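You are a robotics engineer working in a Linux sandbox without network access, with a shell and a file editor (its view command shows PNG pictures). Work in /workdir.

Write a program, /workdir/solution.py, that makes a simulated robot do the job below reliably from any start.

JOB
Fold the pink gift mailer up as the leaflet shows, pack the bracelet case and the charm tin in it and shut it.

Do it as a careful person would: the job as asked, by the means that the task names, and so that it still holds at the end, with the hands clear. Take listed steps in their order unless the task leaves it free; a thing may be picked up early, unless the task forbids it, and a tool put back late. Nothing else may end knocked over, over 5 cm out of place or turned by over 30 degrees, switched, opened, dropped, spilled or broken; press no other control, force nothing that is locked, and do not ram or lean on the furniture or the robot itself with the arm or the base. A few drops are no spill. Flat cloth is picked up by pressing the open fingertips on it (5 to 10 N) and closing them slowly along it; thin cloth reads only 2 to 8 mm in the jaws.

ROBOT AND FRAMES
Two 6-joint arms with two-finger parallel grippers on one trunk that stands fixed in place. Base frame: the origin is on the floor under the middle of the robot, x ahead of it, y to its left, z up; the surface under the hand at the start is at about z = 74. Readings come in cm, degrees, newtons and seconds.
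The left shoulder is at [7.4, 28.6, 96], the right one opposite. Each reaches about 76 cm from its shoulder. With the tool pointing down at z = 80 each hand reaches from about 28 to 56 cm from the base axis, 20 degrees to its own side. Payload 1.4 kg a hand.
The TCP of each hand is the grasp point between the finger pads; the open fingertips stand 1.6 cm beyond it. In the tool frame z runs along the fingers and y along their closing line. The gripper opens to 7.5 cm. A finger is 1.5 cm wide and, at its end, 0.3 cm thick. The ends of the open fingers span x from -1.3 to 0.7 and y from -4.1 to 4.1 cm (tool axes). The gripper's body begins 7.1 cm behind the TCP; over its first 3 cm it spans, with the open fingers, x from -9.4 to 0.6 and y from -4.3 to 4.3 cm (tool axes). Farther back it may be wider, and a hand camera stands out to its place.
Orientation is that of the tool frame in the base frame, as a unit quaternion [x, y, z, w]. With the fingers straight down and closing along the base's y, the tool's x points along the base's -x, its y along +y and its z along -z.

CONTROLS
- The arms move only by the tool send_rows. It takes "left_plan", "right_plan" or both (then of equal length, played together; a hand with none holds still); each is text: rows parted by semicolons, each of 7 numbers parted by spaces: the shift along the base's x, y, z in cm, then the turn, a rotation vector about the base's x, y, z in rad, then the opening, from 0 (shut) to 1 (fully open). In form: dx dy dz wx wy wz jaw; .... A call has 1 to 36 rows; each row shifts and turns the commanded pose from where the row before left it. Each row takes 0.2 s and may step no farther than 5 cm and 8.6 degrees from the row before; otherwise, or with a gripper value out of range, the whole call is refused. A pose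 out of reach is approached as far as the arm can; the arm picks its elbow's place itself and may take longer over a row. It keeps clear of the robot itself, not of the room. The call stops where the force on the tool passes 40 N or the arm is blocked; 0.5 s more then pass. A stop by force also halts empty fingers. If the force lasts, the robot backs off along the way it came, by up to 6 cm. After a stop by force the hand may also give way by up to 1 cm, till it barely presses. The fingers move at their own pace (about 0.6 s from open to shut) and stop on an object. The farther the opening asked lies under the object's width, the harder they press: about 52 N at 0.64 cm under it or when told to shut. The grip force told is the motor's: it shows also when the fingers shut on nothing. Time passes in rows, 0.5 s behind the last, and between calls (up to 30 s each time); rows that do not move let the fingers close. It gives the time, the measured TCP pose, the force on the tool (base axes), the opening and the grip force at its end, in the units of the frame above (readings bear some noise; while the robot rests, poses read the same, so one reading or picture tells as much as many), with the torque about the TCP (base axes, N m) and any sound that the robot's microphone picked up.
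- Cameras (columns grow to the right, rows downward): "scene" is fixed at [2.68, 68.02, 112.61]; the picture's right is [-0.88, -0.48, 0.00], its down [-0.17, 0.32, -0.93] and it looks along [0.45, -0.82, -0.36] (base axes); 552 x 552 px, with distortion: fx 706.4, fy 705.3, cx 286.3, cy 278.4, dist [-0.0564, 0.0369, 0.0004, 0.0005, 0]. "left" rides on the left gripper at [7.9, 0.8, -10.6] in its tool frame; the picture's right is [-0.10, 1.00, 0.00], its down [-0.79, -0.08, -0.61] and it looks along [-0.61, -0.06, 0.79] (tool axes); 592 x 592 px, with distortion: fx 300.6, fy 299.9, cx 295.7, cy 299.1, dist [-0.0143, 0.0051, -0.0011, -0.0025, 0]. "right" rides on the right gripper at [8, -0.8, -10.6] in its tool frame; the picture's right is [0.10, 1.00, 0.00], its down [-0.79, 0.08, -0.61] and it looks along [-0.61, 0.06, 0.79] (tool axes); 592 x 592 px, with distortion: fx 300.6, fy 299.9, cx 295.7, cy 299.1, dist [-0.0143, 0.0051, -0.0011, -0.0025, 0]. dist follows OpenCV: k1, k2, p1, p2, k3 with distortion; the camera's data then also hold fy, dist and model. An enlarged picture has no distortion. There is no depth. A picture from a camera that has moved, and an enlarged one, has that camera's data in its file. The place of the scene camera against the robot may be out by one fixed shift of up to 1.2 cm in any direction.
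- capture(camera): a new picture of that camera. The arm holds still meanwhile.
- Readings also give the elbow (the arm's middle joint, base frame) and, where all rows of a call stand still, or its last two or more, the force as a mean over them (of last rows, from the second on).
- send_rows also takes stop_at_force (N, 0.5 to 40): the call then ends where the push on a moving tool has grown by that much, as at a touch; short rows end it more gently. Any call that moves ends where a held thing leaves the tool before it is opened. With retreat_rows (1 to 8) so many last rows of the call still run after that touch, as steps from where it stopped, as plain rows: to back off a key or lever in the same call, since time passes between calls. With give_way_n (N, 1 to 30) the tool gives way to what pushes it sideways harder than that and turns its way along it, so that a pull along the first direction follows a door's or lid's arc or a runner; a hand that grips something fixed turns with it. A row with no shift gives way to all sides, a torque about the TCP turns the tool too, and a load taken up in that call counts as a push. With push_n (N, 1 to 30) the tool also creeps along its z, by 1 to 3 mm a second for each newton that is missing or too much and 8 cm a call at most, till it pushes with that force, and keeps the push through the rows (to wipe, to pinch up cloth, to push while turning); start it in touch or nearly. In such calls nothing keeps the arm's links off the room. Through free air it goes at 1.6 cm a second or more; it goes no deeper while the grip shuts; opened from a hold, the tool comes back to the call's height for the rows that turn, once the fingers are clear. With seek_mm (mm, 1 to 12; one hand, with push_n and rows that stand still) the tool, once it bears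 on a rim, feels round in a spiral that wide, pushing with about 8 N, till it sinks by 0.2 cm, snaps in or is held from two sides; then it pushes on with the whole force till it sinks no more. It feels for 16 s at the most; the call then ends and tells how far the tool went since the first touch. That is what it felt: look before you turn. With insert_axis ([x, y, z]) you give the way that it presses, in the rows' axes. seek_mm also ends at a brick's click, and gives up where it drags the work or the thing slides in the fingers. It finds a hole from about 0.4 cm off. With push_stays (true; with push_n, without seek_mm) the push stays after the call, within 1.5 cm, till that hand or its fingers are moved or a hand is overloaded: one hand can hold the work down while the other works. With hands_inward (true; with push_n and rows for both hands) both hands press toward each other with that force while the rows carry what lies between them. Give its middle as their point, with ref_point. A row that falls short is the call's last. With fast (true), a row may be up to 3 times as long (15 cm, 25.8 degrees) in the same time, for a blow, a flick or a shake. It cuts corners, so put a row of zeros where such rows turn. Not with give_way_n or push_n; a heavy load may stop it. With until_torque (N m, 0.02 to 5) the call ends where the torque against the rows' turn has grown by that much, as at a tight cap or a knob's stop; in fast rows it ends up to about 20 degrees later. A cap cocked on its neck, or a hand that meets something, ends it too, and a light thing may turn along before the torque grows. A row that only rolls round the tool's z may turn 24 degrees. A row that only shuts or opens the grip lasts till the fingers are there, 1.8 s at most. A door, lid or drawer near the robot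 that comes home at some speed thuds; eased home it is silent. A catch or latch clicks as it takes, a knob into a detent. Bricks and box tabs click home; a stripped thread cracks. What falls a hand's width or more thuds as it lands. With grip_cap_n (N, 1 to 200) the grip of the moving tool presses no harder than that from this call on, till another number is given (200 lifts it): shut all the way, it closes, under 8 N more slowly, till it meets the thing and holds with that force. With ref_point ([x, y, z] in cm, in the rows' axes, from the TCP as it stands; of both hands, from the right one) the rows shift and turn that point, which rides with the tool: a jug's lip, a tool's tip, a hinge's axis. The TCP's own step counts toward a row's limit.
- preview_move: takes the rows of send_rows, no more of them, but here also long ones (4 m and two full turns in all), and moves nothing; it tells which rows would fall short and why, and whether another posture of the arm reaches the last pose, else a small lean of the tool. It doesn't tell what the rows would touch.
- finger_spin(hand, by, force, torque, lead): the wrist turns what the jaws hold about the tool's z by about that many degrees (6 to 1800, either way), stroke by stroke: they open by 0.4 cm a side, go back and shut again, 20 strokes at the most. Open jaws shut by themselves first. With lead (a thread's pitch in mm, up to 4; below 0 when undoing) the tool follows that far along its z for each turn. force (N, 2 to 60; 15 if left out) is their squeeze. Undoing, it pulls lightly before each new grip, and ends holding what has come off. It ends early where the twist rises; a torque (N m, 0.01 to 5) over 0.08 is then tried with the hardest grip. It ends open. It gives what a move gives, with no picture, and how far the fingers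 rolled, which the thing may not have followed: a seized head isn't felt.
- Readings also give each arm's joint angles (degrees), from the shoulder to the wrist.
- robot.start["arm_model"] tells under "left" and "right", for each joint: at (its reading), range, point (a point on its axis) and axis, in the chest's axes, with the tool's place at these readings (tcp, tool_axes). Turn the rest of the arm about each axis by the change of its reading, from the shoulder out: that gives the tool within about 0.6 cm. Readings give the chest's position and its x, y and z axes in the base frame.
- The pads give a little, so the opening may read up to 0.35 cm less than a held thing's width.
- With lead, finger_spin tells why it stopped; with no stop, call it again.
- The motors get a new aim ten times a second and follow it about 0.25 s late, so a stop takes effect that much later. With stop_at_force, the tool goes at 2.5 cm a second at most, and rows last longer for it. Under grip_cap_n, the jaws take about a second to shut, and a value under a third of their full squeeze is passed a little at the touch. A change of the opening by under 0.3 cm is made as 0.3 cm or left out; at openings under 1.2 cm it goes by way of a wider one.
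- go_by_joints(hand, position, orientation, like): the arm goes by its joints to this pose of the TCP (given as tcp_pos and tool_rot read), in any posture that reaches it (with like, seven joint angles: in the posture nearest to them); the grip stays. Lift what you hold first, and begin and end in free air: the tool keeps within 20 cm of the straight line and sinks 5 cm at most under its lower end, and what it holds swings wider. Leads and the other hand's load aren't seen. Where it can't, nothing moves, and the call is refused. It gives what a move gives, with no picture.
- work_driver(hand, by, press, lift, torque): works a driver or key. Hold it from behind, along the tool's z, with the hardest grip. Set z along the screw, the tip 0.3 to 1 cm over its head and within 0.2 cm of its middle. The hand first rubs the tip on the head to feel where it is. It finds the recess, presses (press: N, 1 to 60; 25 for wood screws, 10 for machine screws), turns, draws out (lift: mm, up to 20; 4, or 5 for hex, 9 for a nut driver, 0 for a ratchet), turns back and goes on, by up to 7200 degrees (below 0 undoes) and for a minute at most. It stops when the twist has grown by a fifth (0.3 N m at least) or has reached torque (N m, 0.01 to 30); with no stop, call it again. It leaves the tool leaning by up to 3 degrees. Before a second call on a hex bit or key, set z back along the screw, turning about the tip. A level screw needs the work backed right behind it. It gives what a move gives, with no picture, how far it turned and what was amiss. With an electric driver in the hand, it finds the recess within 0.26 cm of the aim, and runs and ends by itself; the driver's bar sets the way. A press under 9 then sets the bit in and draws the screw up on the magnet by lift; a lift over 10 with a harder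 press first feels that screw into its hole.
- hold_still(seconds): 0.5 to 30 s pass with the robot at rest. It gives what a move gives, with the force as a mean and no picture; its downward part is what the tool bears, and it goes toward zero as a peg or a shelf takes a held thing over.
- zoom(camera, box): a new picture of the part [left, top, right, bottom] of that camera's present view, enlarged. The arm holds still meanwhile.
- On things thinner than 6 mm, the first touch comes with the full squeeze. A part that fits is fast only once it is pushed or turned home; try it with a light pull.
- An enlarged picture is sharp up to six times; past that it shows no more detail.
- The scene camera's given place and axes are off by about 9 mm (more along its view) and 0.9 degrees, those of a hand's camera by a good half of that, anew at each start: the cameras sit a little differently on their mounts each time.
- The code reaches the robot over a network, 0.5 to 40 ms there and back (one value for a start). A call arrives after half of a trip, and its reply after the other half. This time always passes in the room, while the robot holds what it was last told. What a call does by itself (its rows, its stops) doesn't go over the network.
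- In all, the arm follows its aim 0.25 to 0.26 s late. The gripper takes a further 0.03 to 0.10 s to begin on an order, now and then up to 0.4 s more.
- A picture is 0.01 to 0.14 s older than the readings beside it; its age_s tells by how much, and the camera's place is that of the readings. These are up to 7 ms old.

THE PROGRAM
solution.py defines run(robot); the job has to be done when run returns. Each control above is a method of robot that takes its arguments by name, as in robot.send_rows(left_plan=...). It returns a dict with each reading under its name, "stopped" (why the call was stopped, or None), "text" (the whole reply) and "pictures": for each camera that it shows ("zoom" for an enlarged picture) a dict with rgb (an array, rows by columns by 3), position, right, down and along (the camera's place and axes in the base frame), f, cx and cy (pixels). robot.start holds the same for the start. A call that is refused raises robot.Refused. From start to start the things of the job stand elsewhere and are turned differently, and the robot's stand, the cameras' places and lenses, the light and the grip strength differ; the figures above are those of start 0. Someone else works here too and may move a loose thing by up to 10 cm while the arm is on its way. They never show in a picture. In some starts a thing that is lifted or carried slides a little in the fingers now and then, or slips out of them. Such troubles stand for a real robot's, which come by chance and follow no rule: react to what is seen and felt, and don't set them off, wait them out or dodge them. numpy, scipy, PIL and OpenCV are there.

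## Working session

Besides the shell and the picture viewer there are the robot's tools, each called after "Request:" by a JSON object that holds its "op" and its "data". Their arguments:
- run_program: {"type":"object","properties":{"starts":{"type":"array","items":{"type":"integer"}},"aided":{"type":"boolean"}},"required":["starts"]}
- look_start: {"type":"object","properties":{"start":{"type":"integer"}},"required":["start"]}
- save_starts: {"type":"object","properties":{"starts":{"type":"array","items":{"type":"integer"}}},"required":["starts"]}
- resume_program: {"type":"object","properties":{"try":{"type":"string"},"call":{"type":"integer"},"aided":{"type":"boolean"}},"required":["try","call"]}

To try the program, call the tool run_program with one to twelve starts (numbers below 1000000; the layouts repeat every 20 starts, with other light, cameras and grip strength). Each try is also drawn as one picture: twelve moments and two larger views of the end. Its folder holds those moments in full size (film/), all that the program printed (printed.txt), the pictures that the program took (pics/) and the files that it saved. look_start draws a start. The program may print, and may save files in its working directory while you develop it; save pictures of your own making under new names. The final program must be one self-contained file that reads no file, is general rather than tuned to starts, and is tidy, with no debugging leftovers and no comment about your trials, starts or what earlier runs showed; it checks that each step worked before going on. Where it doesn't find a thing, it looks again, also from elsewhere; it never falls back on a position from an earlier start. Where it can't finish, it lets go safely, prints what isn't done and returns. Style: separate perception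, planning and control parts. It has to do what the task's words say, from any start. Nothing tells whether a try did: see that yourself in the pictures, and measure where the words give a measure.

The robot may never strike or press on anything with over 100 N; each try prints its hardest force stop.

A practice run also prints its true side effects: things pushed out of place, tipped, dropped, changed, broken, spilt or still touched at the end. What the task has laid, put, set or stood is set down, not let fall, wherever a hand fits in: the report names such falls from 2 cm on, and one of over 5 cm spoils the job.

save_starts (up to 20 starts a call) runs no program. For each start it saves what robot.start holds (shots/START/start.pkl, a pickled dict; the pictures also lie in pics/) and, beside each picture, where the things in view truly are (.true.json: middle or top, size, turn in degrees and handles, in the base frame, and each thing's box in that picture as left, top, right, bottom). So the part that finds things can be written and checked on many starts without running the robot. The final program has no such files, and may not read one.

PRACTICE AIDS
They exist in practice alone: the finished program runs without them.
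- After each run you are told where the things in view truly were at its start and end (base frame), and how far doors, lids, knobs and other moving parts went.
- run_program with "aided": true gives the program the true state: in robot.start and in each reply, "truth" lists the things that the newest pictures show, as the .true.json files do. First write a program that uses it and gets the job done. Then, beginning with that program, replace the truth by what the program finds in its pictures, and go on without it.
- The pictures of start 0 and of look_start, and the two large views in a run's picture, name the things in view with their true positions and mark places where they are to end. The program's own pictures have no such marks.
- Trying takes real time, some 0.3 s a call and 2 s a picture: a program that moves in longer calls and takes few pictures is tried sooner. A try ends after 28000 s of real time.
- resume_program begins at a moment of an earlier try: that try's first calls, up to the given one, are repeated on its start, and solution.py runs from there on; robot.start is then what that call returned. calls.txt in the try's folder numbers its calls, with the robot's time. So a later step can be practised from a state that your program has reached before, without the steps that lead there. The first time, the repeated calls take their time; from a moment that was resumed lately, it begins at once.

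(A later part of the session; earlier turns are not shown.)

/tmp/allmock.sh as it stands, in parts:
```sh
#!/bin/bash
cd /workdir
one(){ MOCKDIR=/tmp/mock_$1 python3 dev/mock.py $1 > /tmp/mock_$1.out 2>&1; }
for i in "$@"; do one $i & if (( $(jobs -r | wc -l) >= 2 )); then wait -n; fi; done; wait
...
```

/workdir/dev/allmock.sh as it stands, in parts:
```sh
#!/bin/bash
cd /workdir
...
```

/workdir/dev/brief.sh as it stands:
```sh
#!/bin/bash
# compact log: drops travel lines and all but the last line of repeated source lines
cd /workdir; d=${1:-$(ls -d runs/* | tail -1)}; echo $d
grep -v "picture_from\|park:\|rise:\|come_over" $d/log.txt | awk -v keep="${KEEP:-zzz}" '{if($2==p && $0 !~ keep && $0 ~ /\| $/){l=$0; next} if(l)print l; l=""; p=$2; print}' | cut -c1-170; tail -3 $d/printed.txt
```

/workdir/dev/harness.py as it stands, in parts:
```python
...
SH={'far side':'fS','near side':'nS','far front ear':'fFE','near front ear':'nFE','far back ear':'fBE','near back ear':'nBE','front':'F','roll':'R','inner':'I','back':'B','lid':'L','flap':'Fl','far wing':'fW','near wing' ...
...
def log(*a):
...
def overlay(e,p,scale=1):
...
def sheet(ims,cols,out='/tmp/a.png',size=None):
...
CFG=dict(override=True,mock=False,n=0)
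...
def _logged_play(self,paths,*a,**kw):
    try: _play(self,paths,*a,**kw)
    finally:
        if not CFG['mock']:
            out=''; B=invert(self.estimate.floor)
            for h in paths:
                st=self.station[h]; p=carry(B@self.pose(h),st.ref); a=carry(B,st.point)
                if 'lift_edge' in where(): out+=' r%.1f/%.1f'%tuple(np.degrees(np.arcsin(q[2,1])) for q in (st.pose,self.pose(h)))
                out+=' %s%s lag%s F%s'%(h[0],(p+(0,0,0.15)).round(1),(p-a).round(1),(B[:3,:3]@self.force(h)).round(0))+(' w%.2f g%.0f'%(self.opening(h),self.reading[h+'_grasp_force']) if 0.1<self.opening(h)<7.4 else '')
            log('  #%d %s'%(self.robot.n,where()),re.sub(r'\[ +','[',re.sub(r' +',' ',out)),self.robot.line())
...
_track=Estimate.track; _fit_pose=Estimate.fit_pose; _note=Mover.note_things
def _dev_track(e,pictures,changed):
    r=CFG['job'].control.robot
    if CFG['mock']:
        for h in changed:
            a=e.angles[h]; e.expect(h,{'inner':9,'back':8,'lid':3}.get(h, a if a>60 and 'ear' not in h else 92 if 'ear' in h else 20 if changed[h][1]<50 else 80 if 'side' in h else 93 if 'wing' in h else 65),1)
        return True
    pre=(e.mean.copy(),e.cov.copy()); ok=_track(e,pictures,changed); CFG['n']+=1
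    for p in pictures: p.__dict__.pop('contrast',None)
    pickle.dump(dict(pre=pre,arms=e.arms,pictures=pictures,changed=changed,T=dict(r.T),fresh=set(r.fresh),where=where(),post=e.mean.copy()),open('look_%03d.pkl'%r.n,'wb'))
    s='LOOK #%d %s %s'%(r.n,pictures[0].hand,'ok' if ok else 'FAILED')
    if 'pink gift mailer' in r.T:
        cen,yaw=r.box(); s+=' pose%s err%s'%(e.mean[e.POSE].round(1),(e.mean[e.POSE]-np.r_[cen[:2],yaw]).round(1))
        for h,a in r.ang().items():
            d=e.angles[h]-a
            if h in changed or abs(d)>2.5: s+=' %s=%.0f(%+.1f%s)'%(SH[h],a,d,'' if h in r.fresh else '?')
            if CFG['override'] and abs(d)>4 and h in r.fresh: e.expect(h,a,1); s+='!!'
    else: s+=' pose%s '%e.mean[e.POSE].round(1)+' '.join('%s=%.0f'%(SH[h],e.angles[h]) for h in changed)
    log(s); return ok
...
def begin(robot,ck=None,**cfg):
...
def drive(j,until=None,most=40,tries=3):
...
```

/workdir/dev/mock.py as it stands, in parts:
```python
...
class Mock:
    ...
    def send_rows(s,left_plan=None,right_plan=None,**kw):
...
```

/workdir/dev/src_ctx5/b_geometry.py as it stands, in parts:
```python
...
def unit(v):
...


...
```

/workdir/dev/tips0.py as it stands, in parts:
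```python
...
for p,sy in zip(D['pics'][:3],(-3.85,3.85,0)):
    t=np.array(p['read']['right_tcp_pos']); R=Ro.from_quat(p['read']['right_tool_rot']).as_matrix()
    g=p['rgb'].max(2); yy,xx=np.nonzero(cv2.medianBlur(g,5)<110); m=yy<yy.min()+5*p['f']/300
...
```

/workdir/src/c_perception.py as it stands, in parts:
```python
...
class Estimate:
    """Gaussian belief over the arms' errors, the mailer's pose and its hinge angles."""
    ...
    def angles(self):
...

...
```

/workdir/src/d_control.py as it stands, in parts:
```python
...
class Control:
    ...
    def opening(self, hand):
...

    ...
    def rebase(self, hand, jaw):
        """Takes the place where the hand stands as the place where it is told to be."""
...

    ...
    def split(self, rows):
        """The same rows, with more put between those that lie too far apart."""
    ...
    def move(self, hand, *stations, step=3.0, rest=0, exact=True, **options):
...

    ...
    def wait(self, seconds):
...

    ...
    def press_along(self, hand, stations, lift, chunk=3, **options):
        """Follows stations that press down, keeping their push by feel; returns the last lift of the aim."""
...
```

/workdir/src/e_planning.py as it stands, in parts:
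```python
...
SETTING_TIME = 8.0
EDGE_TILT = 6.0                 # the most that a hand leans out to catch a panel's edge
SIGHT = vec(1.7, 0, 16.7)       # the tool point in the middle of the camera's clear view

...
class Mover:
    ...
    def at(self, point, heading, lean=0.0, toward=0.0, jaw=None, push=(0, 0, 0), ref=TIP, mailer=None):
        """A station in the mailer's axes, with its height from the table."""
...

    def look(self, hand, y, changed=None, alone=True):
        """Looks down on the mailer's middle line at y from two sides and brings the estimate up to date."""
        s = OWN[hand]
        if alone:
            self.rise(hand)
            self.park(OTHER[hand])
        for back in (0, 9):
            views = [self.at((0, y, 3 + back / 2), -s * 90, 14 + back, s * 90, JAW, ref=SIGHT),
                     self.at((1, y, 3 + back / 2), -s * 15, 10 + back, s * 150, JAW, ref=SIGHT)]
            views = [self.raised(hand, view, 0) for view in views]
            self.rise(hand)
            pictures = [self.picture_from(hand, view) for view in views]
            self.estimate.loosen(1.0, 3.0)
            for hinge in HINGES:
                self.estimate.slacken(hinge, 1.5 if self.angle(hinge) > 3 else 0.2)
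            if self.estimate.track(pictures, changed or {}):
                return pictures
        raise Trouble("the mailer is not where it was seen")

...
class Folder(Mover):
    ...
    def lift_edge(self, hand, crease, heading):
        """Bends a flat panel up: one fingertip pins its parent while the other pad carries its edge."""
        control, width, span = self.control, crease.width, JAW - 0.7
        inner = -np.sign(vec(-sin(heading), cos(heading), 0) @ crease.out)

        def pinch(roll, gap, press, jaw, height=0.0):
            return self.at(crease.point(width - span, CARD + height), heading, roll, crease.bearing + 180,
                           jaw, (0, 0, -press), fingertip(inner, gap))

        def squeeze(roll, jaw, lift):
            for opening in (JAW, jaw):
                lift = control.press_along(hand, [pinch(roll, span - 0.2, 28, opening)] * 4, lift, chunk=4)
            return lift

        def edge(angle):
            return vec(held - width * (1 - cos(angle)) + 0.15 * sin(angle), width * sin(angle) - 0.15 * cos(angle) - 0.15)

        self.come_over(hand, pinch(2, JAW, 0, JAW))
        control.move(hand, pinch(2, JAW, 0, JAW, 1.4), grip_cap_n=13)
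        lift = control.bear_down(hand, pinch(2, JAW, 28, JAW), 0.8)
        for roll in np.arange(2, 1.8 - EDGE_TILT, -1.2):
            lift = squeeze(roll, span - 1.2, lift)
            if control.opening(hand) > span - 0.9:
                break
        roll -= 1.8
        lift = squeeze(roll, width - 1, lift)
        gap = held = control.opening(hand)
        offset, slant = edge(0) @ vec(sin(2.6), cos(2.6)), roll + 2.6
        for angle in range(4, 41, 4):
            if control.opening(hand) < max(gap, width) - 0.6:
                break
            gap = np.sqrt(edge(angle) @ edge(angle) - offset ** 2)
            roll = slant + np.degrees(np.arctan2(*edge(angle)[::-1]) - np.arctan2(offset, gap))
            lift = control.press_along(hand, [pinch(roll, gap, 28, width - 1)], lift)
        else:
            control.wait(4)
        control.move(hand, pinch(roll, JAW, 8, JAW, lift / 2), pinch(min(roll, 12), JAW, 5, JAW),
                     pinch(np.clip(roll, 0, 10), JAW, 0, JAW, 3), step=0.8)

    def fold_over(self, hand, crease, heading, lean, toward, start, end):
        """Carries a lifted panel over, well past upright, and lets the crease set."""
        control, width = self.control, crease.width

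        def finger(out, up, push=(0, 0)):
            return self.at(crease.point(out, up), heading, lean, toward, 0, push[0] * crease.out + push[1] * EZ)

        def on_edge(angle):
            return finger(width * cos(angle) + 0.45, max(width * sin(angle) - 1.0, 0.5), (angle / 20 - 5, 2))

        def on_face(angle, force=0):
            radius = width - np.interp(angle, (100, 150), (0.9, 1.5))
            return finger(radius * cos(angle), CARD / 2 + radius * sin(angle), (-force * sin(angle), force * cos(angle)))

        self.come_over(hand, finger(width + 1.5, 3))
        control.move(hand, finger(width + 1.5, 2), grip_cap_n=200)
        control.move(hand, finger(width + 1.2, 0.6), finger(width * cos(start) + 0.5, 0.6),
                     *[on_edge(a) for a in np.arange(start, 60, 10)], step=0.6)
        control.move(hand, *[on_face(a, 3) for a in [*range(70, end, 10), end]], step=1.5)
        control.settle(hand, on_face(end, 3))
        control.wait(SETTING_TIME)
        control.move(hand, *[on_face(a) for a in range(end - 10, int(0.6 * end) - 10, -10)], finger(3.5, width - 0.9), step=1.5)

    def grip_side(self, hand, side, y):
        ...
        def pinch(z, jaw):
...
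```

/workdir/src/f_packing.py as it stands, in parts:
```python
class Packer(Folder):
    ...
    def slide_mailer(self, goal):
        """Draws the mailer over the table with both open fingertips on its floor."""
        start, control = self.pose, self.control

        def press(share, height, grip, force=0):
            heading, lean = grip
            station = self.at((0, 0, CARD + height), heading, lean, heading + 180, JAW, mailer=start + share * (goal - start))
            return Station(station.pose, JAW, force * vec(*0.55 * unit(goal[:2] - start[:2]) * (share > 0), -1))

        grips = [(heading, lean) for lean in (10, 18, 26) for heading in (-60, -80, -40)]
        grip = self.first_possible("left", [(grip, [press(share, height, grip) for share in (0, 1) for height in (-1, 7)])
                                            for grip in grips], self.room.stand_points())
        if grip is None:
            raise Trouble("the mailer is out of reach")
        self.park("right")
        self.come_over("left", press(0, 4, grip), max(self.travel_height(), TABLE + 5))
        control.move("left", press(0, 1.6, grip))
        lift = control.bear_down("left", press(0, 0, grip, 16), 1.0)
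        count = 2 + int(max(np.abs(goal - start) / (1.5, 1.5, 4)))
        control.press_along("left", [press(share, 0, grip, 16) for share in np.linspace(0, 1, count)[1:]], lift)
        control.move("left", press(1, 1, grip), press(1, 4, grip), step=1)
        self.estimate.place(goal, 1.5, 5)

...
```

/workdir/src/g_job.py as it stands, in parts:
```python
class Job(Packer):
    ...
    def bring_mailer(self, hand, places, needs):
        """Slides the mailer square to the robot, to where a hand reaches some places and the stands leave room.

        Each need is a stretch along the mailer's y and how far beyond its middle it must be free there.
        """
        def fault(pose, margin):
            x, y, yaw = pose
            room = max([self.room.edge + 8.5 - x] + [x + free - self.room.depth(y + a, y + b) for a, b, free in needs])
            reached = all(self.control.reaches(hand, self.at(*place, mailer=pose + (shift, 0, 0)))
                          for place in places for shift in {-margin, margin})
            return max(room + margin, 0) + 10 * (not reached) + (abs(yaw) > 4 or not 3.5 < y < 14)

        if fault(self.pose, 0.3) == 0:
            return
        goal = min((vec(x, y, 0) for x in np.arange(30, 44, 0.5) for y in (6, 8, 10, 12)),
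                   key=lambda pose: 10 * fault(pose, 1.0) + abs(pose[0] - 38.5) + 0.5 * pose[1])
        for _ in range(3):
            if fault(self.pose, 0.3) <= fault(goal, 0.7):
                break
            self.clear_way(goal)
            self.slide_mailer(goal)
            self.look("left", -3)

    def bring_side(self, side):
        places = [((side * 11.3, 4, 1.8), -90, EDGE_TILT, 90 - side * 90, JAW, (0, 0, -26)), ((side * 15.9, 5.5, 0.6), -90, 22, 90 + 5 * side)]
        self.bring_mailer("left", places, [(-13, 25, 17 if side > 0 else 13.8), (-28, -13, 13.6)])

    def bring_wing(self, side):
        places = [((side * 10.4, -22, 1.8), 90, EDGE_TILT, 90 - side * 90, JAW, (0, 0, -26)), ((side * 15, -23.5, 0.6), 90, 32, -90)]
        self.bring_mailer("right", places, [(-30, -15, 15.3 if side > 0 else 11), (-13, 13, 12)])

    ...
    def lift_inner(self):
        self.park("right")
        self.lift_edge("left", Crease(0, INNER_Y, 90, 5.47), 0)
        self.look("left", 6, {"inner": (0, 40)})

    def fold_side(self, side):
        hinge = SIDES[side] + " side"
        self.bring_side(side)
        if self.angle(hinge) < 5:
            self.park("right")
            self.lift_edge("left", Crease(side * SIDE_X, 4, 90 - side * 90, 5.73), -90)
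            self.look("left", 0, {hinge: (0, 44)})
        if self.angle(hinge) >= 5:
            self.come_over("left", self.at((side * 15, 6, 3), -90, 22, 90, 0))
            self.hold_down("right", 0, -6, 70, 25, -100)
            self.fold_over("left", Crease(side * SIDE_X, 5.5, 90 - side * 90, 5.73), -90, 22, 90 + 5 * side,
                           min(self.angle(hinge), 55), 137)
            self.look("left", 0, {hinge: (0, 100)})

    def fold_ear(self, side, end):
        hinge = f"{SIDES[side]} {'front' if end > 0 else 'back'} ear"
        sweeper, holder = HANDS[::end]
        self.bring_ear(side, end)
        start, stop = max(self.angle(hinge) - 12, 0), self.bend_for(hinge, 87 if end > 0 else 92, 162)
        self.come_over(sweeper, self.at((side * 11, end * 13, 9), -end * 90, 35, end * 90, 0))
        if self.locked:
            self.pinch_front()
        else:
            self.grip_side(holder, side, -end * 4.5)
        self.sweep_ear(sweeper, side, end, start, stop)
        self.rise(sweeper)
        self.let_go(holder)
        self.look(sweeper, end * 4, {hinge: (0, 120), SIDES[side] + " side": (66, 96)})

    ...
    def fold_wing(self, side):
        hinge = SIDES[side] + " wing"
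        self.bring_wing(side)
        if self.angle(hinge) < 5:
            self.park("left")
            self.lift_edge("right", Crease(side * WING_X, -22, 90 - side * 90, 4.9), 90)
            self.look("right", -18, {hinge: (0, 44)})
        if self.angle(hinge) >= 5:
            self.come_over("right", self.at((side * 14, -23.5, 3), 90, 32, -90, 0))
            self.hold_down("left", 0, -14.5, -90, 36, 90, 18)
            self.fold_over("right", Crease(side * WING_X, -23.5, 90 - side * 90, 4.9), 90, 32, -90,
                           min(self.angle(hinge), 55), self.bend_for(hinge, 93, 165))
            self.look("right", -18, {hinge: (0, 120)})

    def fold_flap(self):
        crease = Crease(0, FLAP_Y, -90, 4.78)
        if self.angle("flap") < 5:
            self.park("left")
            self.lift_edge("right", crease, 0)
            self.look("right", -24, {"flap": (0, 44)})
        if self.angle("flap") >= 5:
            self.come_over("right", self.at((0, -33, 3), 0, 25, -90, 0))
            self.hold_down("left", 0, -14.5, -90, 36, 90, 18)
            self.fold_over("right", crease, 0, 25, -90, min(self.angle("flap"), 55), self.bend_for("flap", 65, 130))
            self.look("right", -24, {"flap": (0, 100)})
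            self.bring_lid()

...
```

```bash
cd /workdir; KEEP="squeeze" dev/brief.sh | grep -v "lift_edge:21[23]\|slide_mailer:11[67]" | awk '!(/squeeze/ && !/ w[0-9]/)' | sed 's/lift_edge/le/; s/squeeze:20./sq/'
```

```text
runs/054_start14
STEP far side 0
  #97 slide_mailer:119  l[-0.9 1.7 0.1] lag[-0.3 0.4 -0.4] F[5. -7. 15.] box 37.8 5.4 74.1 y-2 t0 | 
  #98 slide_mailer:120  l[-0.5 1.4 4. ] lag[0.1 0.1 -0.3] F[0. -1. -4.] box 37.5 5.9 74.1 y-2 t0 | 
LOOK #102 left ok pose[36.8  5.9 -2. ] err[-0.7 -0.  -0. ]
  #116 sq  l[6.7 4.1 -0.1] lag[-0.8 0.1 -0.7] F[2. -2. 26.] w5.62 g0 | 
  #118 sq  l[7. 4.1 -0.2] lag[-0.6 0.1 -0.6] F[-2. -1. 27.] w5.60 g4 | 
  #120 sq  l[7.2 4.1 -0.1] lag[-0.3 0.1 -0.6] F[-3. -3. 27.] w5.70 g2 | 
  #122 sq  l[7.6 4.1 -0.1] lag[0. 0.1 -0.6] F[-4. -3. 27.] w5.55 g0 | 
  #123 sq  l[6.9 4.1 0.2] lag[-0.7 0.1 -0.3] F[-10. -2. 30.] w7.35 g0 | fFE=1
  #124 sq  l[7.8 4.1 -0. ] lag[0.2 0.1 -0.5] F[-6. -2. 29.] w5.47 g0 | 
  #125 sq  l[7. 4.1 0.2] lag[-0.6 0.1 -0.3] F[-10. -2. 30.] w7.38 g0 | 
  #126 sq  l[7.7 4.1 0. ] lag[0.2 0.1 -0.6] F[-3. -3. 28.] w5.50 g0 | 
  #128 sq  l[8.2 4.1 0.1] lag[0.6 0.1 -0.6] F[-6. -1. 29.] w4.75 g0 | 
  #129 le:230  r-0.0/-0.9 l[7.2 4.1 3.1] lag[-0.4 0.1 -0.2] F[10. -4. -2.] | 
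LOOK #134 left ok pose[37.6  5.8 -1.4] err[-0.7 -0.1  0.6] fS=-0(+0.5)
STEP far wing 2.0
  #146 slide_mailer:119  l[-2.2 0.6 0. ] lag[-0.6 0.4 -0.5] F[9. -1. 16.] box 37.1 6.0 74.1 y-2 t0 | 
  #147 slide_mailer:120  l[-1.6 0.1 4. ] lag[0. -0. -0.3] F[2. -2. -3.] box 36.8 6.1 74.1 y-2 t0 | 
LOOK #151 left ok pose[36.1  6.  -1.6] err[-0.7 -0.1  0.4]
  #165 sq  r[5.6 -21.9 -0.1] lag[-0.7 0.1 -0.4] F[-2. -0. 28.] w5.58 g0 | 
  #167 sq  r[5.6 -22. -0.1] lag[-0.7 -0. -0.4] F[-0. 2. 27.] w5.60 g0 | 
  #169 sq  r[5.7 -22. -0.1] lag[-0.6 0. -0.3] F[-0. 2. 28.] w5.65 g0 | 
  #171 sq  r[5.9 -22. -0.1] lag[-0.4 -0. -0.3] F[-1. 2. 28.] w5.65 g6 | 
  #173 sq  r[6.4 -21.9 -0.1] lag[0.1 0.1 -0.3] F[-1. 1. 28.] w6.70 g9 | 
  #175 sq  r[6.5 -22. -0.1] lag[0.2 0. -0.3] F[-2. 1. 28.] w6.67 g14 | 
  #176 le:227  r-0.3/0.2 r[6.1 -21.9 -0.1] lag[-0.2 0.1 -0.4] F[2. 1. 27.] w6.65 g14 | fW=4
  #177 le:227  r-3.3/-2.6 r[6.1 -21.9 -0.2] lag[-0.2 0.1 -0.4] F[2. 1. 28.] w6.65 g13 | fW=8
  #178 le:227  r-6.2/-5.1 r[6. -21.9 -0.1] lag[-0.3 0.1 -0.3] F[2. 1. 27.] w6.60 g11 | fW=12
  #179 le:227  r-9.2/-8.0 r[5.9 -21.9 -0.2] lag[-0.4 0.1 -0.3] F[2. 1. 29.] w6.58 g9 | fW=16
  #180 le:227  r-12.1/-11.0 r[5.9 -21.9 -0.2] lag[-0.4 0.1 -0.4] F[1. 2. 28.] w6.55 g16 | fW=20
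  #181 le:227  r-15.1/-13.7 r[5.8 -22. -0.2] lag[-0.5 0. -0.4] F[0. 1. 29.] w6.50 g13 | fW=24
  #182 le:227  r-18.1/-16.4 r[5.8 -22. -0.2] lag[-0.5 0. -0.4] F[0. 0. 28.] w6.45 g10 | fW=28
  #183 le:227  r-21.1/-19.9 r[5.8 -22. -0.2] lag[-0.5 -0. -0.4] F[0. 0. 26.] w6.25 g9 | fW=32
  #184 le:227  r-24.1/-23.0 r[6. -22. -0.3] lag[-0.3 -0. -0.5] F[1. 1. 23.] w5.72 g7 | fW=34
  #185 le:230  r-12.0/-12.6 r[6.4 -22.1 3. ] lag[0.1 -0.1 -0.3] F[-0. 0. -3.] | fW=13
LOOK #190 right ok pose[36.   6.1 -1.6] err[-0.8 -0.   0.4] fW=13(-1.6)
STEP flap -2.5
  #204 sq  r[-0. -25.8 -0. ] lag[-0. -0.1 -0.3] F[-1. -1. 28.] w6.53 g14 | 
  #206 sq  r[-0. -25.9 -0. ] lag[-0. -0.2 -0.2] F[-1. -0. 29.] w6.53 g10 | 
  #207 le:227  r-0.6/-0.3 r[-0.1 -25.8 -0. ] lag[-0.1 -0.1 -0.2] F[0. -4. 27.] w6.50 g10 | Fl=4
  #208 le:227  r-3.6/-3.2 r[-0.1 -25.8 -0. ] lag[-0.1 -0.1 -0.2] F[1. -3. 28.] w6.50 g9 | Fl=8
  #209 le:227  r-6.5/-6.3 r[-0.1 -25.7 0. ] lag[-0.1 -0.1 -0.2] F[2. -1. 26.] w6.45 g15 | Fl=12
  #210 le:227  r-9.4/-8.7 r[-0. -25.7 0. ] lag[-0. -0.1 -0.1] F[-1. -3. 28.] w6.42 g14 | Fl=16
  #211 le:227  r-12.4/-11.6 r[-0. -25.7 0. ] lag[-0. -0. -0.1] F[-0. -2. 29.] w6.40 g12 | Fl=20
  #212 le:227  r-15.3/-14.7 r[-0. -25.6 0. ] lag[-0. 0. -0.2] F[-1. -2. 30.] w6.35 g10 | Fl=24
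  #213 le:227  r-18.3/-18.1 r[0. -25.6 -0. ] lag[0. 0. -0.2] F[3. -1. 26.] w6.20 g10 | Fl=28
  #214 le:227  r-21.3/-20.8 r[0. -25.6 -0. ] lag[0. 0. -0.2] F[1. -1. 30.] w6.10 g12 | Fl=32
  #215 le:227  r-24.3/-24.9 r[-0. -26. -0.2] lag[-0. -0.3 -0.4] F[-1. -1. 22.] w5.30 g7 | Fl=34
  #216 le:230  r-7.5/-8.1 r[0.3 -25.8 3. ] lag[0.3 -0.2 -0.3] F[1. -0. -4.] | Fl=12
LOOK #221 right ok pose[36.   6.2 -1.3] err[-0.8  0.1  0.7] Fl=12(+1.5)
STEP near side 2
  #234 slide_mailer:119  l[2.4 -0.1 0.2] lag[0.4 0.1 -0.2] F[-9. 3. 12.] box 38.6 5.7 74.1 y-2 t0 | 
  #235 slide_mailer:120  l[2.2 -0. 4. ] lag[0.2 0.1 -0.3] F[1. -0. -4.] box 38.8 5.7 74.1 y-2 t0 | 
LOOK #240 left ok pose[38.1  5.6 -1.5] err[-0.7 -0.1  0.5]
  #254 sq  l[-7.4 4.5 -0.1] lag[0.2 0.5 -0.4] F[1. -1. 25.] w5.60 g0 | 
  #256 sq  l[-7.5 4.5 -0.2] lag[0.1 0.5 -0.3] F[-0. 0. 27.] w5.60 g0 box 38.6 5.6 74.1 y-2 t0 | 
  #258 sq  l[-7.5 4.5 -0.2] lag[0.1 0.5 -0.3] F[2. -1. 27.] w5.62 g0 | 
  #260 sq  l[-7.7 4.5 -0.1] lag[-0.1 0.5 -0.3] F[3. -2. 28.] w5.72 g8 | 
  #262 sq  l[-8.1 4.7 -0.2] lag[-0.5 0.7 -0.3] F[0. -1. 28.] w6.70 g9 | 
  #264 sq  l[-8.1 4.7 -0.3] lag[-0.6 0.7 -0.4] F[-2. 0. 28.] w6.67 g12 | 
  #265 le:227  r-0.8/-0.8 l[-7.9 4.6 -0.1] lag[-0.4 0.6 -0.2] F[-3. -1. 26.] w6.67 g10 | nS=3
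  #266 le:227  r-4.3/-4.1 l[-7.9 4.5 -0.1] lag[-0.3 0.5 -0.2] F[-3. -2. 27.] w6.65 g11 | nS=7
  #267 le:227  r-7.7/-7.9 l[-7.9 4.6 -0.2] lag[-0.3 0.6 -0.3] F[-4. -2. 29.] w6.65 g8 | nS=12
  #268 le:227  r-11.2/-11.0 l[-7.8 4.5 -0.1] lag[-0.2 0.5 -0.2] F[-2. -2. 29.] w6.60 g8 | nS=16
  #269 le:227  r-14.6/-14.6 l[-7.7 4.5 -0.1] lag[-0.1 0.5 -0.2] F[-2. -3. 28.] w6.55 g13 | nS=20
  #270 le:227  r-18.1/-17.7 l[-7.6 4.4 -0.1] lag[-0.1 0.4 -0.2] F[-1. -2. 28.] w6.53 g12 | nS=24
  #271 le:227  r-21.6/-21.4 l[-7.6 4.4 -0.1] lag[-0. 0.4 -0.2] F[-1. -2. 28.] w6.50 g9 | nS=29
  #272 le:227  r-25.1/-24.9 l[-7.6 4.3 -0.2] lag[-0. 0.3 -0.3] F[1. -1. 27.] w6.30 g8 | nS=33
  #273 le:227  r-28.6/-27.8 l[-7.3 4.3 -0.4] lag[0.3 0.3 -0.5] F[-1. 1. 22.] w4.92 g0 | nS=12
  #274 le:230  r-12.0/-12.1 l[-7.5 4. 3.1] lag[0.1 0. -0.2] F[4. -3. -2.] | 
LOOK #279 left ok pose[38.   5.6 -1.9] err[-0.6  0.1  0.1] nS=12(+34.9)!!
STEP near wing -2
  #291 slide_mailer:119  l[2.2 1. 0.2] lag[0.3 0.5 -0.2] F[-11. 1. 14.] box 40.0 5.7 74.1 y-2 t0 | 
  #292 slide_mailer:120  l[2.2 0.7 4. ] lag[0.3 0.2 -0.3] F[0. 1. -4.] box 40.3 5.7 74.1 y-2 t0 | 
LOOK #297 left ok pose[39.6  5.8 -1.5] err[-0.7  0.1  0.5]
  #309 slide_mailer:119  l[0.8 0.9 0.1] lag[0.4 0.7 -0.3] F[-9. -1. 15.] box 40.5 5.8 74.1 y-1 t0 | 
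  #310 slide_mailer:120  l[0.7 0.5 3.9] lag[0.4 0.3 -0.4] F[1. 1. -3.] | 
LOOK #314 left ok pose[39.9  5.9 -1.4] err[-0.7  0.  -0.4]
  #326 slide_mailer:119  l[0.4 0.8 0.1] lag[0.3 0.7 -0.3] F[-1. -5. 16.] | 
  #327 slide_mailer:120  l[0.4 0.4 4.1] lag[0.3 0.3 -0.2] F[-0. -1. -3.] box 40.6 6.0 74.2 y-2 t0 | 
LOOK #331 left ok pose[40.   6.  -1.4] err[-0.6 -0.   0.6]
  #344 sq  r[-6.6 -22.2 -0.1] lag[-0.3 -0.2 -0.3] F[-2. 1. 27.] w6.55 g14 | nW=1
  #346 sq  r[-6.7 -22.2 -0.1] lag[-0.4 -0.2 -0.3] F[-2. -0. 27.] w6.55 g14 box 40.6 6.0 74.2 y-1 t0 | 
  #347 le:227  r1.2/1.8 r[-6.7 -22.3 -0.2] lag[-0.4 -0.3 -0.3] F[-4. 3. 28.] w6.53 g13 | nW=5
  #348 le:227  r4.2/4.5 r[-6.6 -22.2 -0.1] lag[-0.3 -0.2 -0.3] F[-4. 2. 28.] w6.50 g12 | nW=9
  #349 le:227  r7.2/7.1 r[-6.4 -22.2 -0. ] lag[-0.1 -0.2 -0.2] F[-3. 2. 28.] w6.47 g11 | nW=12
  #350 le:227  r10.2/10.1 r[-6.4 -22.1 -0. ] lag[-0.1 -0.1 -0.2] F[-3. 2. 28.] w6.45 g10 | nW=17
  #351 le:227  r13.2/13.1 r[-6.4 -22.2 -0. ] lag[-0.1 -0.2 -0.2] F[-2. 2. 27.] w6.40 g16 | nW=21
  #352 le:227  r16.2/15.8 r[-6.3 -22.1 -0.1] lag[0. -0.1 -0.2] F[-2. 2. 28.] w6.35 g13 | nW=25
  #353 le:227  r19.3/18.7 r[-6.2 -22.1 -0.1] lag[0.1 -0.1 -0.2] F[-2. 1. 29.] w6.30 g10 box 40.6 6.0 74.2 y-2 t0 | nW=29
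  #354 le:227  r22.3/22.2 r[-6.3 -22.1 -0.1] lag[0. -0.1 -0.3] F[0. 2. 26.] w6.10 g9 | nW=33
  #355 le:227  r25.4/25.7 r[-6.5 -22.1 -0.2] lag[-0.2 -0.1 -0.3] F[-2. -1. 24.] w5.55 g7 box 40.6 6.0 74.2 y-1 t0 | nW=35
  #356 le:230  r8.0/8.0 r[-6.1 -21.8 3.1] lag[0.2 0.2 -0.2] F[4. 3. -3.] | nW=13
LOOK #361 right ok pose[40.1  6.  -1.4] err[-0.6 -0.  -0.4] nW=13(+2.0)
```

```bash
cd /workdir; awk '/#104 /,/#129 /' runs/054_start14/log.txt | cut -c1-150
```

```text
  #104 come_over:99  l[7.3 4. 4.8] lag[-0.3 -0. 0.1] F[-9. 4. 0.] | 
  #105 lift_edge:212  r2.0/1.7 l[7.3 4. 2. ] lag[-0.2 0. 0.3] F[-1. -1. 2.] | 
  #106 lift_edge:213  r2.0/2.0 l[7.5 4. 1.4] lag[-0.1 -0. 0.3] F[-1. 0. 3.] | 
  #107 lift_edge:213  r2.0/2.1 l[7.6 3.9 1.1] lag[-0. -0.1 0.3] F[-0. -0. 2.] | 
  #108 lift_edge:213  r2.0/2.0 l[7.5 4. 0.7] lag[-0.1 -0. 0.2] F[-1. -1. 2.] | 
  #109 lift_edge:213  r2.0/2.0 l[7.5 4. 0.5] lag[-0.1 0. 0.3] F[-3. 1. 2.] | 
  #110 lift_edge:213  r2.0/1.8 l[7.4 4. 0.3] lag[-0.2 0. 0.4] F[-5. 2. 5.] | 
  #111 lift_edge:213  r2.0/1.8 l[7.4 4. 0.2] lag[-0.2 0. 0.6] F[-7. 3. 10.] | 
  #112 lift_edge:213  r2.0/1.8 l[7.3 4. -0. ] lag[-0.3 -0. -1. ] F[4. -3. 23.] | 
  #113 lift_edge:213  r2.0/1.7 l[7.2 4. -0.1] lag[-0.4 -0. -0.8] F[2. -1. 25.] | 
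  #114 lift_edge:213  r2.0/1.7 l[7.2 3.9 -0.1] lag[-0.4 -0.1 -0.7] F[0. -0. 27.] | 
  #115 squeeze:205  l[7.4 3.9 -0.2] lag[-0.2 -0.1 -0.7] F[3. -2. 26.] | 
  #116 squeeze:205  l[6.7 4.1 -0.1] lag[-0.8 0.1 -0.7] F[2. -2. 26.] w5.62 g0 | 
  #117 squeeze:205  l[7.6 4.1 -0.1] lag[0. 0.1 -0.6] F[-1. -0. 27.] | 
  #118 squeeze:205  l[7. 4.1 -0.2] lag[-0.6 0.1 -0.6] F[-2. -1. 27.] w5.60 g4 | 
  #119 squeeze:205  l[6.5 4.1 0.1] lag[-1.1 0.1 -0.4] F[-9. -1. 30.] box 37.7 5.9 74.2 y-2 t0 | 
  #120 squeeze:205  l[7.2 4.1 -0.1] lag[-0.3 0.1 -0.6] F[-3. -3. 27.] w5.70 g2 | 
  #121 squeeze:205  l[6.8 4.1 0.1] lag[-0.8 0.1 -0.4] F[-10. -3. 30.] box 38.0 5.9 74.2 y-2 t0 | 
  #122 squeeze:205  l[7.6 4.1 -0.1] lag[0. 0.1 -0.6] F[-4. -3. 27.] w5.55 g0 | 
  #123 squeeze:205  l[6.9 4.1 0.2] lag[-0.7 0.1 -0.3] F[-10. -2. 30.] w7.35 g0 | fFE=1
  #124 squeeze:205  l[7.8 4.1 -0. ] lag[0.2 0.1 -0.5] F[-6. -2. 29.] w5.47 g0 | 
  #125 squeeze:205  l[7. 4.1 0.2] lag[-0.6 0.1 -0.3] F[-10. -2. 30.] w7.38 g0 | 
  #126 squeeze:205  l[7.7 4.1 0. ] lag[0.2 0.1 -0.6] F[-3. -3. 28.] w5.50 g0 | 
  #127 squeeze:205  l[7. 4.1 0.3] lag[-0.6 0.1 -0.3] F[-8. -3. 30.] box 38.2 5.9 74.2 y-2 t0 | 
  #128 squeeze:205  l[8.2 4.1 0.1] lag[0.6 0.1 -0.6] F[-6. -1. 29.] w4.75 g0 | 
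  #129 lift_edge:230  r-0.0/-0.9 l[7.2 4.1 3.1] lag[-0.4 0.1 -0.2] F[10. -4. -2.] | 
```

```bash
cd /workdir; cat > dev/relook.py <<'EOF'
"""Re-run saved looks offline: python3 dev/relook.py [-v] files"""
import sys; sys.path.insert(0,'/workdir/dev')
from harness import *
import harness
def relook(f):
    d=pickle.load(open(f,'rb')); e=Estimate(d['arms']); e.mean,e.cov=d['pre'][0].copy(),d['pre'][1].copy(); t=time.time()
    ok=harness._track(e,d['pictures'],d['changed']); T=d['T']; s='%s %s %.1fs'%(f.split('runs/')[-1],'ok' if ok else 'FAILED',time.time()-t); worst=0 if ok else 99
    if 'pink gift mailer' in T:
        m=T['pink gift mailer']; s+=' err%s'%(e.mean[e.POSE]-np.r_[m['centre'][:2],m['yaw']%360-180]).round(1)
        for h in HINGES:
            if h in T and h in d['fresh']:
                x=e.angles[h]-T[h]['now']; worst=max(worst,abs(x))
                if h in d['changed'] or abs(x)>2.5: s+=' %s=%.0f(%+.1f)'%(SH[h],T[h]['now'],x)
    else: s+=' pose%s '%e.mean[e.POSE].round(1)+' '.join('%s=%.0f'%(SH[h],e.angles[h]) for h in d['changed'])
    return d,e,s,worst
if __name__=='__main__':
    v='-v' in sys.argv; ims=[]; lim=[float(a[2:]) for a in sys.argv if a.startswith('-w')]
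    for f in [a for a in sys.argv[1:] if a[0]!='-']:
        d,e,s,w=relook(f)
        if not lim or w>lim[0]: print(s,flush=True)
        if v: ims+=[overlay(e,p)[:400] for p in d['pictures']]
    if v: sheet(ims,2)
EOF
python3 dev/relook.py -v runs/054_start14/look_279.pkl
```

```text
054_start14/look_279.pkl ok 0.4s err[-0.6  0.1  0.1] nS=12(+34.9)
```

View /tmp/a.png

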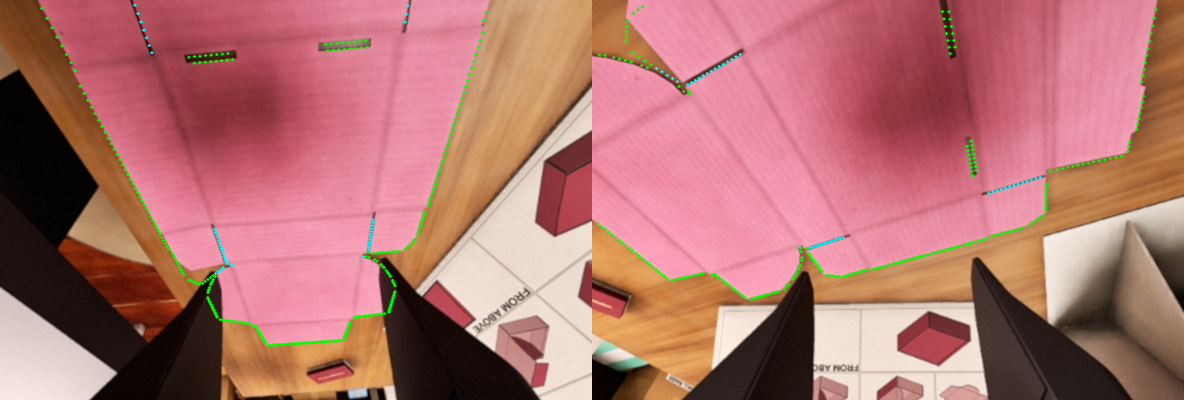

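```bash
cd /workdir; python3 - <<'EOF'
p='src/e_planning.py'; s=open(p).read()
s=s.replace("crease.width, JAW - 0.7\n","crease.width, JAW - 0.85\n")
s=s.replace('''            for opening in (JAW, jaw):
                lift = control.press_along(hand, [pinch(roll, span - 0.2, 28, opening)] * 4, lift, chunk=4)
            return lift
''','''            above = roll + 4 * (control.opening(hand) < JAW - 0.5)
            path = [(above, control.station[hand].jaw)] * 2 + [(above, JAW)] * 2 + [(roll, JAW)] * 2 + [(roll, jaw)] * 4
            return control.press_along(hand, [pinch(r, span - 0.2, 28, opening) for r, opening in path], lift, chunk=10)
''')
s=s.replace("for roll in np.arange(2, 1.8 - EDGE_TILT, -1.2):\n            lift = squeeze(roll, span - 1.2, lift)\n            if control.opening(hand) > span - 0.9:","for roll in np.arange(2, -4.5, -1.2):\n            lift = squeeze(roll, span - 1.1, lift)\n            if control.opening(hand) > span - 0.8:")
s=s.replace("for angle in range(4, 41, 4):","for angle in range(4, 33, 4):").replace("""        else:
            control.wait(4)
        control.move(hand, pinch(roll, JAW, 8""","""        else:
            control.wait(SETTING_TIME)
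        control.move(hand, pinch(roll, JAW, 8""")
s=s.replace("EDGE_TILT = 6.0                 # the most that a hand leans out to catch a panel's edge\n","")
s=s.replace('''    def look(self, hand, y, changed=None, alone=True):
        """Looks down on the mailer's middle line at y from two sides and brings the estimate up to date."""''','''    def look(self, hand, y, changed=None, side=1, alone=True):
        """Looks down on the mailer at y from two sides and brings the estimate up to date."""''')
s=s.replace("self.at((1, y, 3 + back / 2), -s * 15, 10 + back, s * 150, JAW, ref=SIGHT)]","self.at((2.5 * side - 1.5, y, 3 + back / 2), -s * 15, 10 + back, s * 150, JAW, ref=SIGHT)]")
open(p,'w').write(s)
p='src/g_job.py'; s=open(p).read()
s=s.replace("-90, EDGE_TILT, 90","-90, 4.5, 90").replace("90, EDGE_TILT, 90","90, 4.5, 90").replace("(0, 0, -26))","(0, 0, -28))").replace("side * 11.3, 4, 1.8","side * 11.5, 4, 0.5").replace("side * 10.4, -22, 1.8","side * 10.3, -22, 0.5")
s=s.replace("10 * fault(pose, 1.0)","10 * fault(pose, 1.4)").replace("<= fault(goal, 0.7):","<= fault(goal, 0.9):")
s=s.replace("{hinge: (0, 44)})","{hinge: (0, 24)}, side)").replace('{"flap": (0, 44)}','{"flap": (0, 24)}').replace('{"inner": (0, 40)}','{"inner": (0, 24)}')
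s=s.replace("{hinge: (0, 100)})","{hinge: (0, 100)}, side)").replace("{hinge: (0, 120)})","{hinge: (0, 120)}, side)").replace('(66, 96)})','(66, 96)}, side)')
open(p,'w').write(s)
p='src/f_packing.py'; s=open(p).read()
s=s.replace("""        start, control = self.pose, self.control

""","""        start, control = self.pose, self.control
        way = goal - start + (0, 0, np.clip(goal[2] - start[2], -1.5, 1.5))

""").replace("mailer=start + share * (goal - start))","mailer=start + share * way)").replace("unit(goal[:2] - start[:2]) * (share > 0)","unit(way[:2]) * (share > 0)").replace("np.abs(goal - start) / (1.5","np.abs(way) / (1.5")
open(p,'w').write(s)
p='dev/harness.py'; s=open(p).read()
s=s.replace("else 20 if changed[h][1]<50","else 13 if changed[h][1]<50")
open(p,'w').write(s)
EOF
cat > solution.py <<'EOF'
import sys,re; sys.path.insert(0,'/workdir/dev')
from harness import *
def run(robot):
    drive(begin(robot))
EOF
dev/allmock.sh 14 1 13 3
cat > solution.py <<'EOF'
import sys,re; sys.path.insert(0,'/workdir/dev')
from harness import *
def run(robot):
    j=begin(robot,'/workdir/runs/050_start14/ck_085.pkl'); r=j.control.robot
    if not CFG['mock']:
        for plan in ('0 0 0 0 0 0 1;'*2,'4 0 0 0 0 0 1;'*10,'0 0 0 0 0 0 1;'*2,'-4 0 0 0 0 0 1;'*3,'0 0 0 0 0 0 1;'*2):
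            o=r.send_rows(right_plan=plan[:-1]); log('REACH',o['right_tcp_pos'],o['right_tool_rot'],o['stopped'],o['text'][:600].replace('\n',' / ') if 'reach' in o['text'] else '')
        o=r.send_rows(right_plan='-1 0 0 0 0 0 1;-1 0 0 0 0 0 1;-1 0 0 0 0 0 1;-1 0 0 0 0 0 1',stop_at_force=0.5); log(o['stopped']); j.control.reading=o
        if o['stopped']:
            for h in HANDS: j.control.rebase(h,7.5)
            drive(j)
EOF
```

```text
== 14: [38.2 3.9 -3. ][39.5 6. 0. ] DONE n=15
== 1: [40.5 10. 0. ][41. 6. 0.] DONE n=15
== 13: [31.5 6. 0. ][39.5 6. 0. ][35.5 6. 0. ][37. 6. 0.][33.5 6. 0. ][39.5 6. 0. ][37.5 6. 0. ] DONE n=15
== 3: [33. 6. 0.][39.5 6. 0. ][36.5 6. 0. ][34.5 6. 0. ][39.5 6. 0. ] DONE n=15
```

Request:
{"op": "resume_program", "data": {"try": "050_start14", "call": 85, "aided": true}}

```text
start 14: the program ran to its end; ended at 790 s after 347 calls; force stops 1, the hardest at 43 N; side effects: gift mailer inner is still touched; gift mailer right side is still touched; picture: runs/055_start14/film.png
truly, at the start (base frame, cm): pink gift mailer middle [38.2, 3.9, 74.1], turned 177.0 degrees; bracelet case middle [41.8, -40.7, 74.9], turned 24.0 degrees; pink gift mailer inside top [38.2, 3.7, 74.3], turned 177.0 degrees; charm tin middle [38.3, 33.7, 74.8], turned -66.0 degrees; pink gift mailer wall top middle [38.8, 17.6, 74.1], turned to -0.0 degrees (shut 90.0, open 0.0); pink gift mailer front wall middle [38.7, 14.4, 74.1], turned to -0.0 degrees (shut 90.0, open 0.0); pink gift mailer inner wall middle [38.9, 20.7, 74.1], turned to -0.0 degrees (shut 90.0, open 0.0); pink gift mailer right front ear middle [27.2, 14.6, 74.1], turned to -0.0 degrees (shut 90.0, open 0.0); pink gift mailer left front ear middle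 [50.1, 13.6, 74.1], turned to -0.0 degrees (shut 90.0, open 0.0); pink gift mailer right lid wing middle [26.8, -16.5, 74.1], turned to 0.0 degrees (shut 90.0, open 0.0); pink gift mailer right side middle [26.7, 4.4, 74.1], turned to -0.0 degrees (shut 90.0, open 0.0); pink gift mailer lid middle [37.2, -16.6, 74.1], turned to 0.0 degrees (shut 90.0, open 0.0); pink gift mailer right back ear middle [26.2, -5.9, 74.1], turned to 0.0 degrees (shut 90.0, open 0.0); pink gift mailer back wall middle [37.7, -6.7, 74.1], turned to -0.0 degrees (shut 90.0, open 0.0); pink gift mailer lid flap middle [36.8, -26.2, 74.1], turned to 0.0 degrees (shut 90.0, open 0.0); pink gift mailer left side middle [49.7, 3.3, 74.1], turned to -0.0 degrees (shut 90.0, open 0.0)
truly, at the end (base frame, cm): pink gift mailer middle [39.7, 5.8, 74.1], turned 177.0 degrees; bracelet case middle [41.8, -40.7, 74.9], turned 24.0 degrees; pink gift mailer inside top [39.7, 5.6, 74.3], turned 177.0 degrees; charm tin middle [38.5, 36.4, 74.8], turned -66.0 degrees; pink gift mailer right side middle [31.1, 6.2, 77.0], turned to 90.3 degrees (shut 90.0, open 0.0); pink gift mailer inner wall middle [40.0, 11.4, 79.8], turned to 49.3 degrees (shut 90.0, open 0.0); pink gift mailer wall top middle [40.1, 14.5, 79.9], turned to 61.7 degrees (shut 90.0, open 0.0); pink gift mailer right back ear middle [33.6, -1.3, 77.0], turned to 89.0 degrees (shut 90.0, open 0.0); pink gift mailer front wall middle [40.1, 14.1, 76.9], turned to 76.6 degrees (shut 90.0, open 0.0); pink gift mailer left front ear middle [46.1, 11.1, 76.9], turned to 123.9 degrees (shut 90.0, open 0.0); pink gift mailer right front ear middle [34.4, 13.4, 77.0], turned to 88.9 degrees (shut 90.0, open 0.0); pink gift mailer left side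 middle [48.2, 5.3, 77.0], turned to 92.0 degrees (shut 90.0, open 0.0); pink gift mailer back wall middle [39.2, -4.8, 74.2], turned to 0.0 degrees (shut 90.0, open 0.0); pink gift mailer left back ear middle [44.9, -2.1, 76.9], turned to 84.7 degrees (shut 90.0, open 0.0); pink gift mailer right lid wing middle [28.3, -14.6, 74.2], turned to 0.3 degrees (shut 90.0, open 0.0); pink gift mailer lid middle [38.7, -14.7, 74.2], turned to -0.0 degrees (shut 90.0, open 0.0)
truly, parts that move: pink gift mailer wall top turns from 90 (shut) to 0 (open) degrees: -0 at the start, -0 to 72.4 on the way, 61.7 at the end; pink gift mailer front wall turns from 90 (shut) to 0 (open) degrees: -0 at the start, -0.1 to 90.5 on the way, 76.6 at the end; pink gift mailer inner wall turns from 90 (shut) to 0 (open) degrees: -0 at the start, -0 to 121.5 on the way, 49.3 at the end; pink gift mailer right front ear turns from 90 (shut) to 0 (open) degrees: -0 at the start, -12.8 to 157.5 on the way, 88.9 at the end; pink gift mailer left front ear turns from 90 (shut) to 0 (open) degrees: -0 at the start, -8 to 153.1 on the way, 123.9 at the end; pink gift mailer right lid wing turns from 90 (shut) to 0 (open) degrees: 0 at the start, 0 to 0.4 on the way, 0.3 at the end; pink gift mailer right side turns from 90 (shut) to 0 (open) degrees: -0 at the start, -0.1 to 140.9 on the way, 90.3 at the end; pink gift mailer lid turns from 90 (shut) to 0 (open) degrees: 0 at the start, -0.3 to 0.1 on the way, -0 at the end
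```

```bash
cd /workdir; d=$(ls -d runs/* | tail -1); grep -E "^REACH|stopped|None" $d/log.txt | cut -c1-800; grep -E "STEP|LOOK|THING|TROUBLE|STOP|TEXT|GIVE|DONE" $d/log.txt | cut -c1-220; tail -5 $d/printed.txt
```

```text
REACH [29.6, -38.39, 93.63] [-0.142, 0.989, -0.005, 0.026] None 
REACH [53.76, -38.94, 93.7] [-0.148, 0.984, -0.023, 0.094] None t: 139.0 / left_tcp_pos: [38.58, 11.86, 93.69] / left_tool_rot: [0.161, 0.984, -0.045, 0.06] / left_force: [-5.2, 3.6, -1.6] / left_ft_torque: [0.02, 0.08, -0.04] / left_grip_width: 7.5 / left_grasp_force: 0.1 / left_joint angles: [26.9, 24.7, 0.0, 83.5, 63.7, 87.2, 8.5] / left_elbow: [17.59, 24.09, 120.01] / right_tcp_pos: [53.76, -38.94, 93.7] / right_tool_rot: [-0.148, 0.984, -0.023, 0.094] / right_force: [-11.8, 0.1, -4.9] / right_ft_torque: [-0.17, -0.94, 0.03] / right_grip_width: 7.5 / right_grasp_force: 0.1 / right_joint angles: [-8.6, 54.9, 0.0, 33.1, 81.0, 89.4, -25.6] / right_elbow: [29.29, -33.51, 111.21] / right ha
REACH [54.27, -39.02, 93.43] [-0.148, 0.983, -0.026, 0.101] None 
REACH [37.86, -38.16, 93.56] [-0.14, 0.99, 0.002, 0.011] None 
REACH [38.61, -38.34, 93.53] [-0.141, 0.989, -0.005, 0.03] None 
  STOP 91 stopped in row 4 (right hand): the force on the tool changed by as much as was asked; the  [0.7, 0.6, -0.2] [5.5, -0.5, 2.1]
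stopped in row 4 (right hand): the force on the tool changed by as much as was asked; the commanded pose now lies on the row's line, as far along as the tool got
  STOP 386 stopped in row 6 (left hand): the held thing left the tool; the commanded pose is now the  [-0.7, -0.2, 1.6] [-1.0, -1.4, 4.2]
  STOP 387 stopped in row 1 (left hand): the held thing left the tool; the commanded pose is now the  [-1.1, 0.0, 0.7] [-0.5, -3.5, 4.8]
  STOP 389 stopped in row 1 (left hand): the held thing left the tool; the commanded pose is now the  [-0.9, -0.5, 1.1] [1.8, 0.9, 2.7]
  STOP 432 stopped in row 3 (left hand): the force on the tool passed its limit at 43 N (the readings [-0.5, 3.0, 16.4] [-1.3, -1.3, 4.9]
TROUBLE #432 a move was cut short: stopped in row 3 (left hand): the force on the tool passed its limit at 43 N (the readings are from after the stop); the commanded pose is now the measured one drive:192 > fold_front:96 > roll_front:317 > move:174 > _logged_play:110 > play:167
  TEXT 87 right hand out of reach, approached as far as the arm can: row 6 (row 6: joint 4 at its end (1 is at the shoulder); short by 3.0 cm and 0.0 degrees)
  STOP 91 stopped in row 4 (right hand): the force on the tool changed by as much as was asked; the  [0.7, 0.6, -0.2] [5.5, -0.5, 2.1]
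STEP #91 fold the far side  t=145 [37.6  4.6 -2.8]
LOOK #107 left ok pose[36.7  5.9 -1.8] err[-0.7 -0.   0.2]
LOOK #138 left ok pose[36.7  5.9 -1.7] err[-0.6 -0.   0.3] fS=12(-0.0)
LOOK #164 left ok pose[35.   5.2  0.9] err[-0.6 -0.  -0.1] fS=82(+0.7)
STEP #164 fold the near side  t=273 [35.   5.2  0.9]
THING #167 charm tin [38.  33.7] err[-0.3 -0. ] 67 tilt0
THING #182 charm tin [38.  36.3] err[-0.5 -0.1] 45 tilt0
LOOK #200 left ok pose[37.7  7.3 -0. ] err[-0.5  0.1 -0. ]
LOOK #231 left ok pose[37.5  7.2 -0.4] err[-0.5  0.  -0.4] nS=15(+2.4)
LOOK #256 left ok pose[37.5  7.2 -0.5] err[-0.5  0.1  0.5] nS=83(+0.0)
STEP #256 fold the far front ear  t=434 [37.5  7.2 -0.5]
LOOK #278 left ok pose[37.6  7.1 -0.2] err[-0.5  0.1  0.8] fS=82(+0.2) fFE=79(-0.2)
STEP #278 fold the far front ear  t=480 [37.6  7.1 -0.2]
LOOK #300 left ok pose[37.9  7.1 -0.4] err[-0.5  0.   0.6] fS=82(+0.5) fFE=85(+0.1)
STEP #300 fold the near front ear  t=526 [37.9  7.1 -0.4]
LOOK #322 left ok pose[38.6  6.8 -1.1] err[-0.5 -0.1 -0.1] nS=84(-1.0) nFE=86(-0.3)
STEP #322 fold the far back ear  t=576 [38.6  6.8 -1.1]
LOOK #344 right ok pose[38.7  7.  -1.3] err[-0.5  0.1 -0.3] fS=83(+0.7) fBE=85(+0.3)
STEP #344 fold the near back ear  t=622 [38.7  7.  -1.3]
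LOOK #366 right ok pose[39.1  7.3 -0.7] err[-0.6  0.3  0.3] nS=84(-0.3) nFE=82(+3.9) nBE=89(-0.3)
STEP #366 roll the front wall  t=671 [39.1  7.3 -0.7]
  STOP 386 stopped in row 6 (left hand): the held thing left the tool; the commanded pose is now the  [-0.7, -0.2, 1.6] [-1.0, -1.4, 4.2]
  STOP 387 stopped in row 1 (left hand): the held thing left the tool; the commanded pose is now the  [-1.1, 0.0, 0.7] [-0.5, -3.5, 4.8]
  STOP 389 stopped in row 1 (left hand): the held thing left the tool; the commanded pose is now the  [-0.9, -0.5, 1.1] [1.8, 0.9, 2.7]
LOOK #415 right ok pose[39.4  6.5 -2. ] err[-0.5  0.2  0. ] R=39(-3.8) fBE=85(+1.3) nBE=89(+0.6)
STEP #415 roll the front wall  t=759 [39.4  6.5 -2. ]
  STOP 432 stopped in row 3 (left hand): the force on the tool passed its limit at 43 N (the readings [-0.5, 3.0, 16.4] [-1.3, -1.3, 4.9]
TROUBLE #432 a move was cut short: stopped in row 3 (left hand): the force on the tool passed its limit at 43 N (the readings are from after the stop); the commanded pose is now the measured one drive:192 > fold_front:96
```

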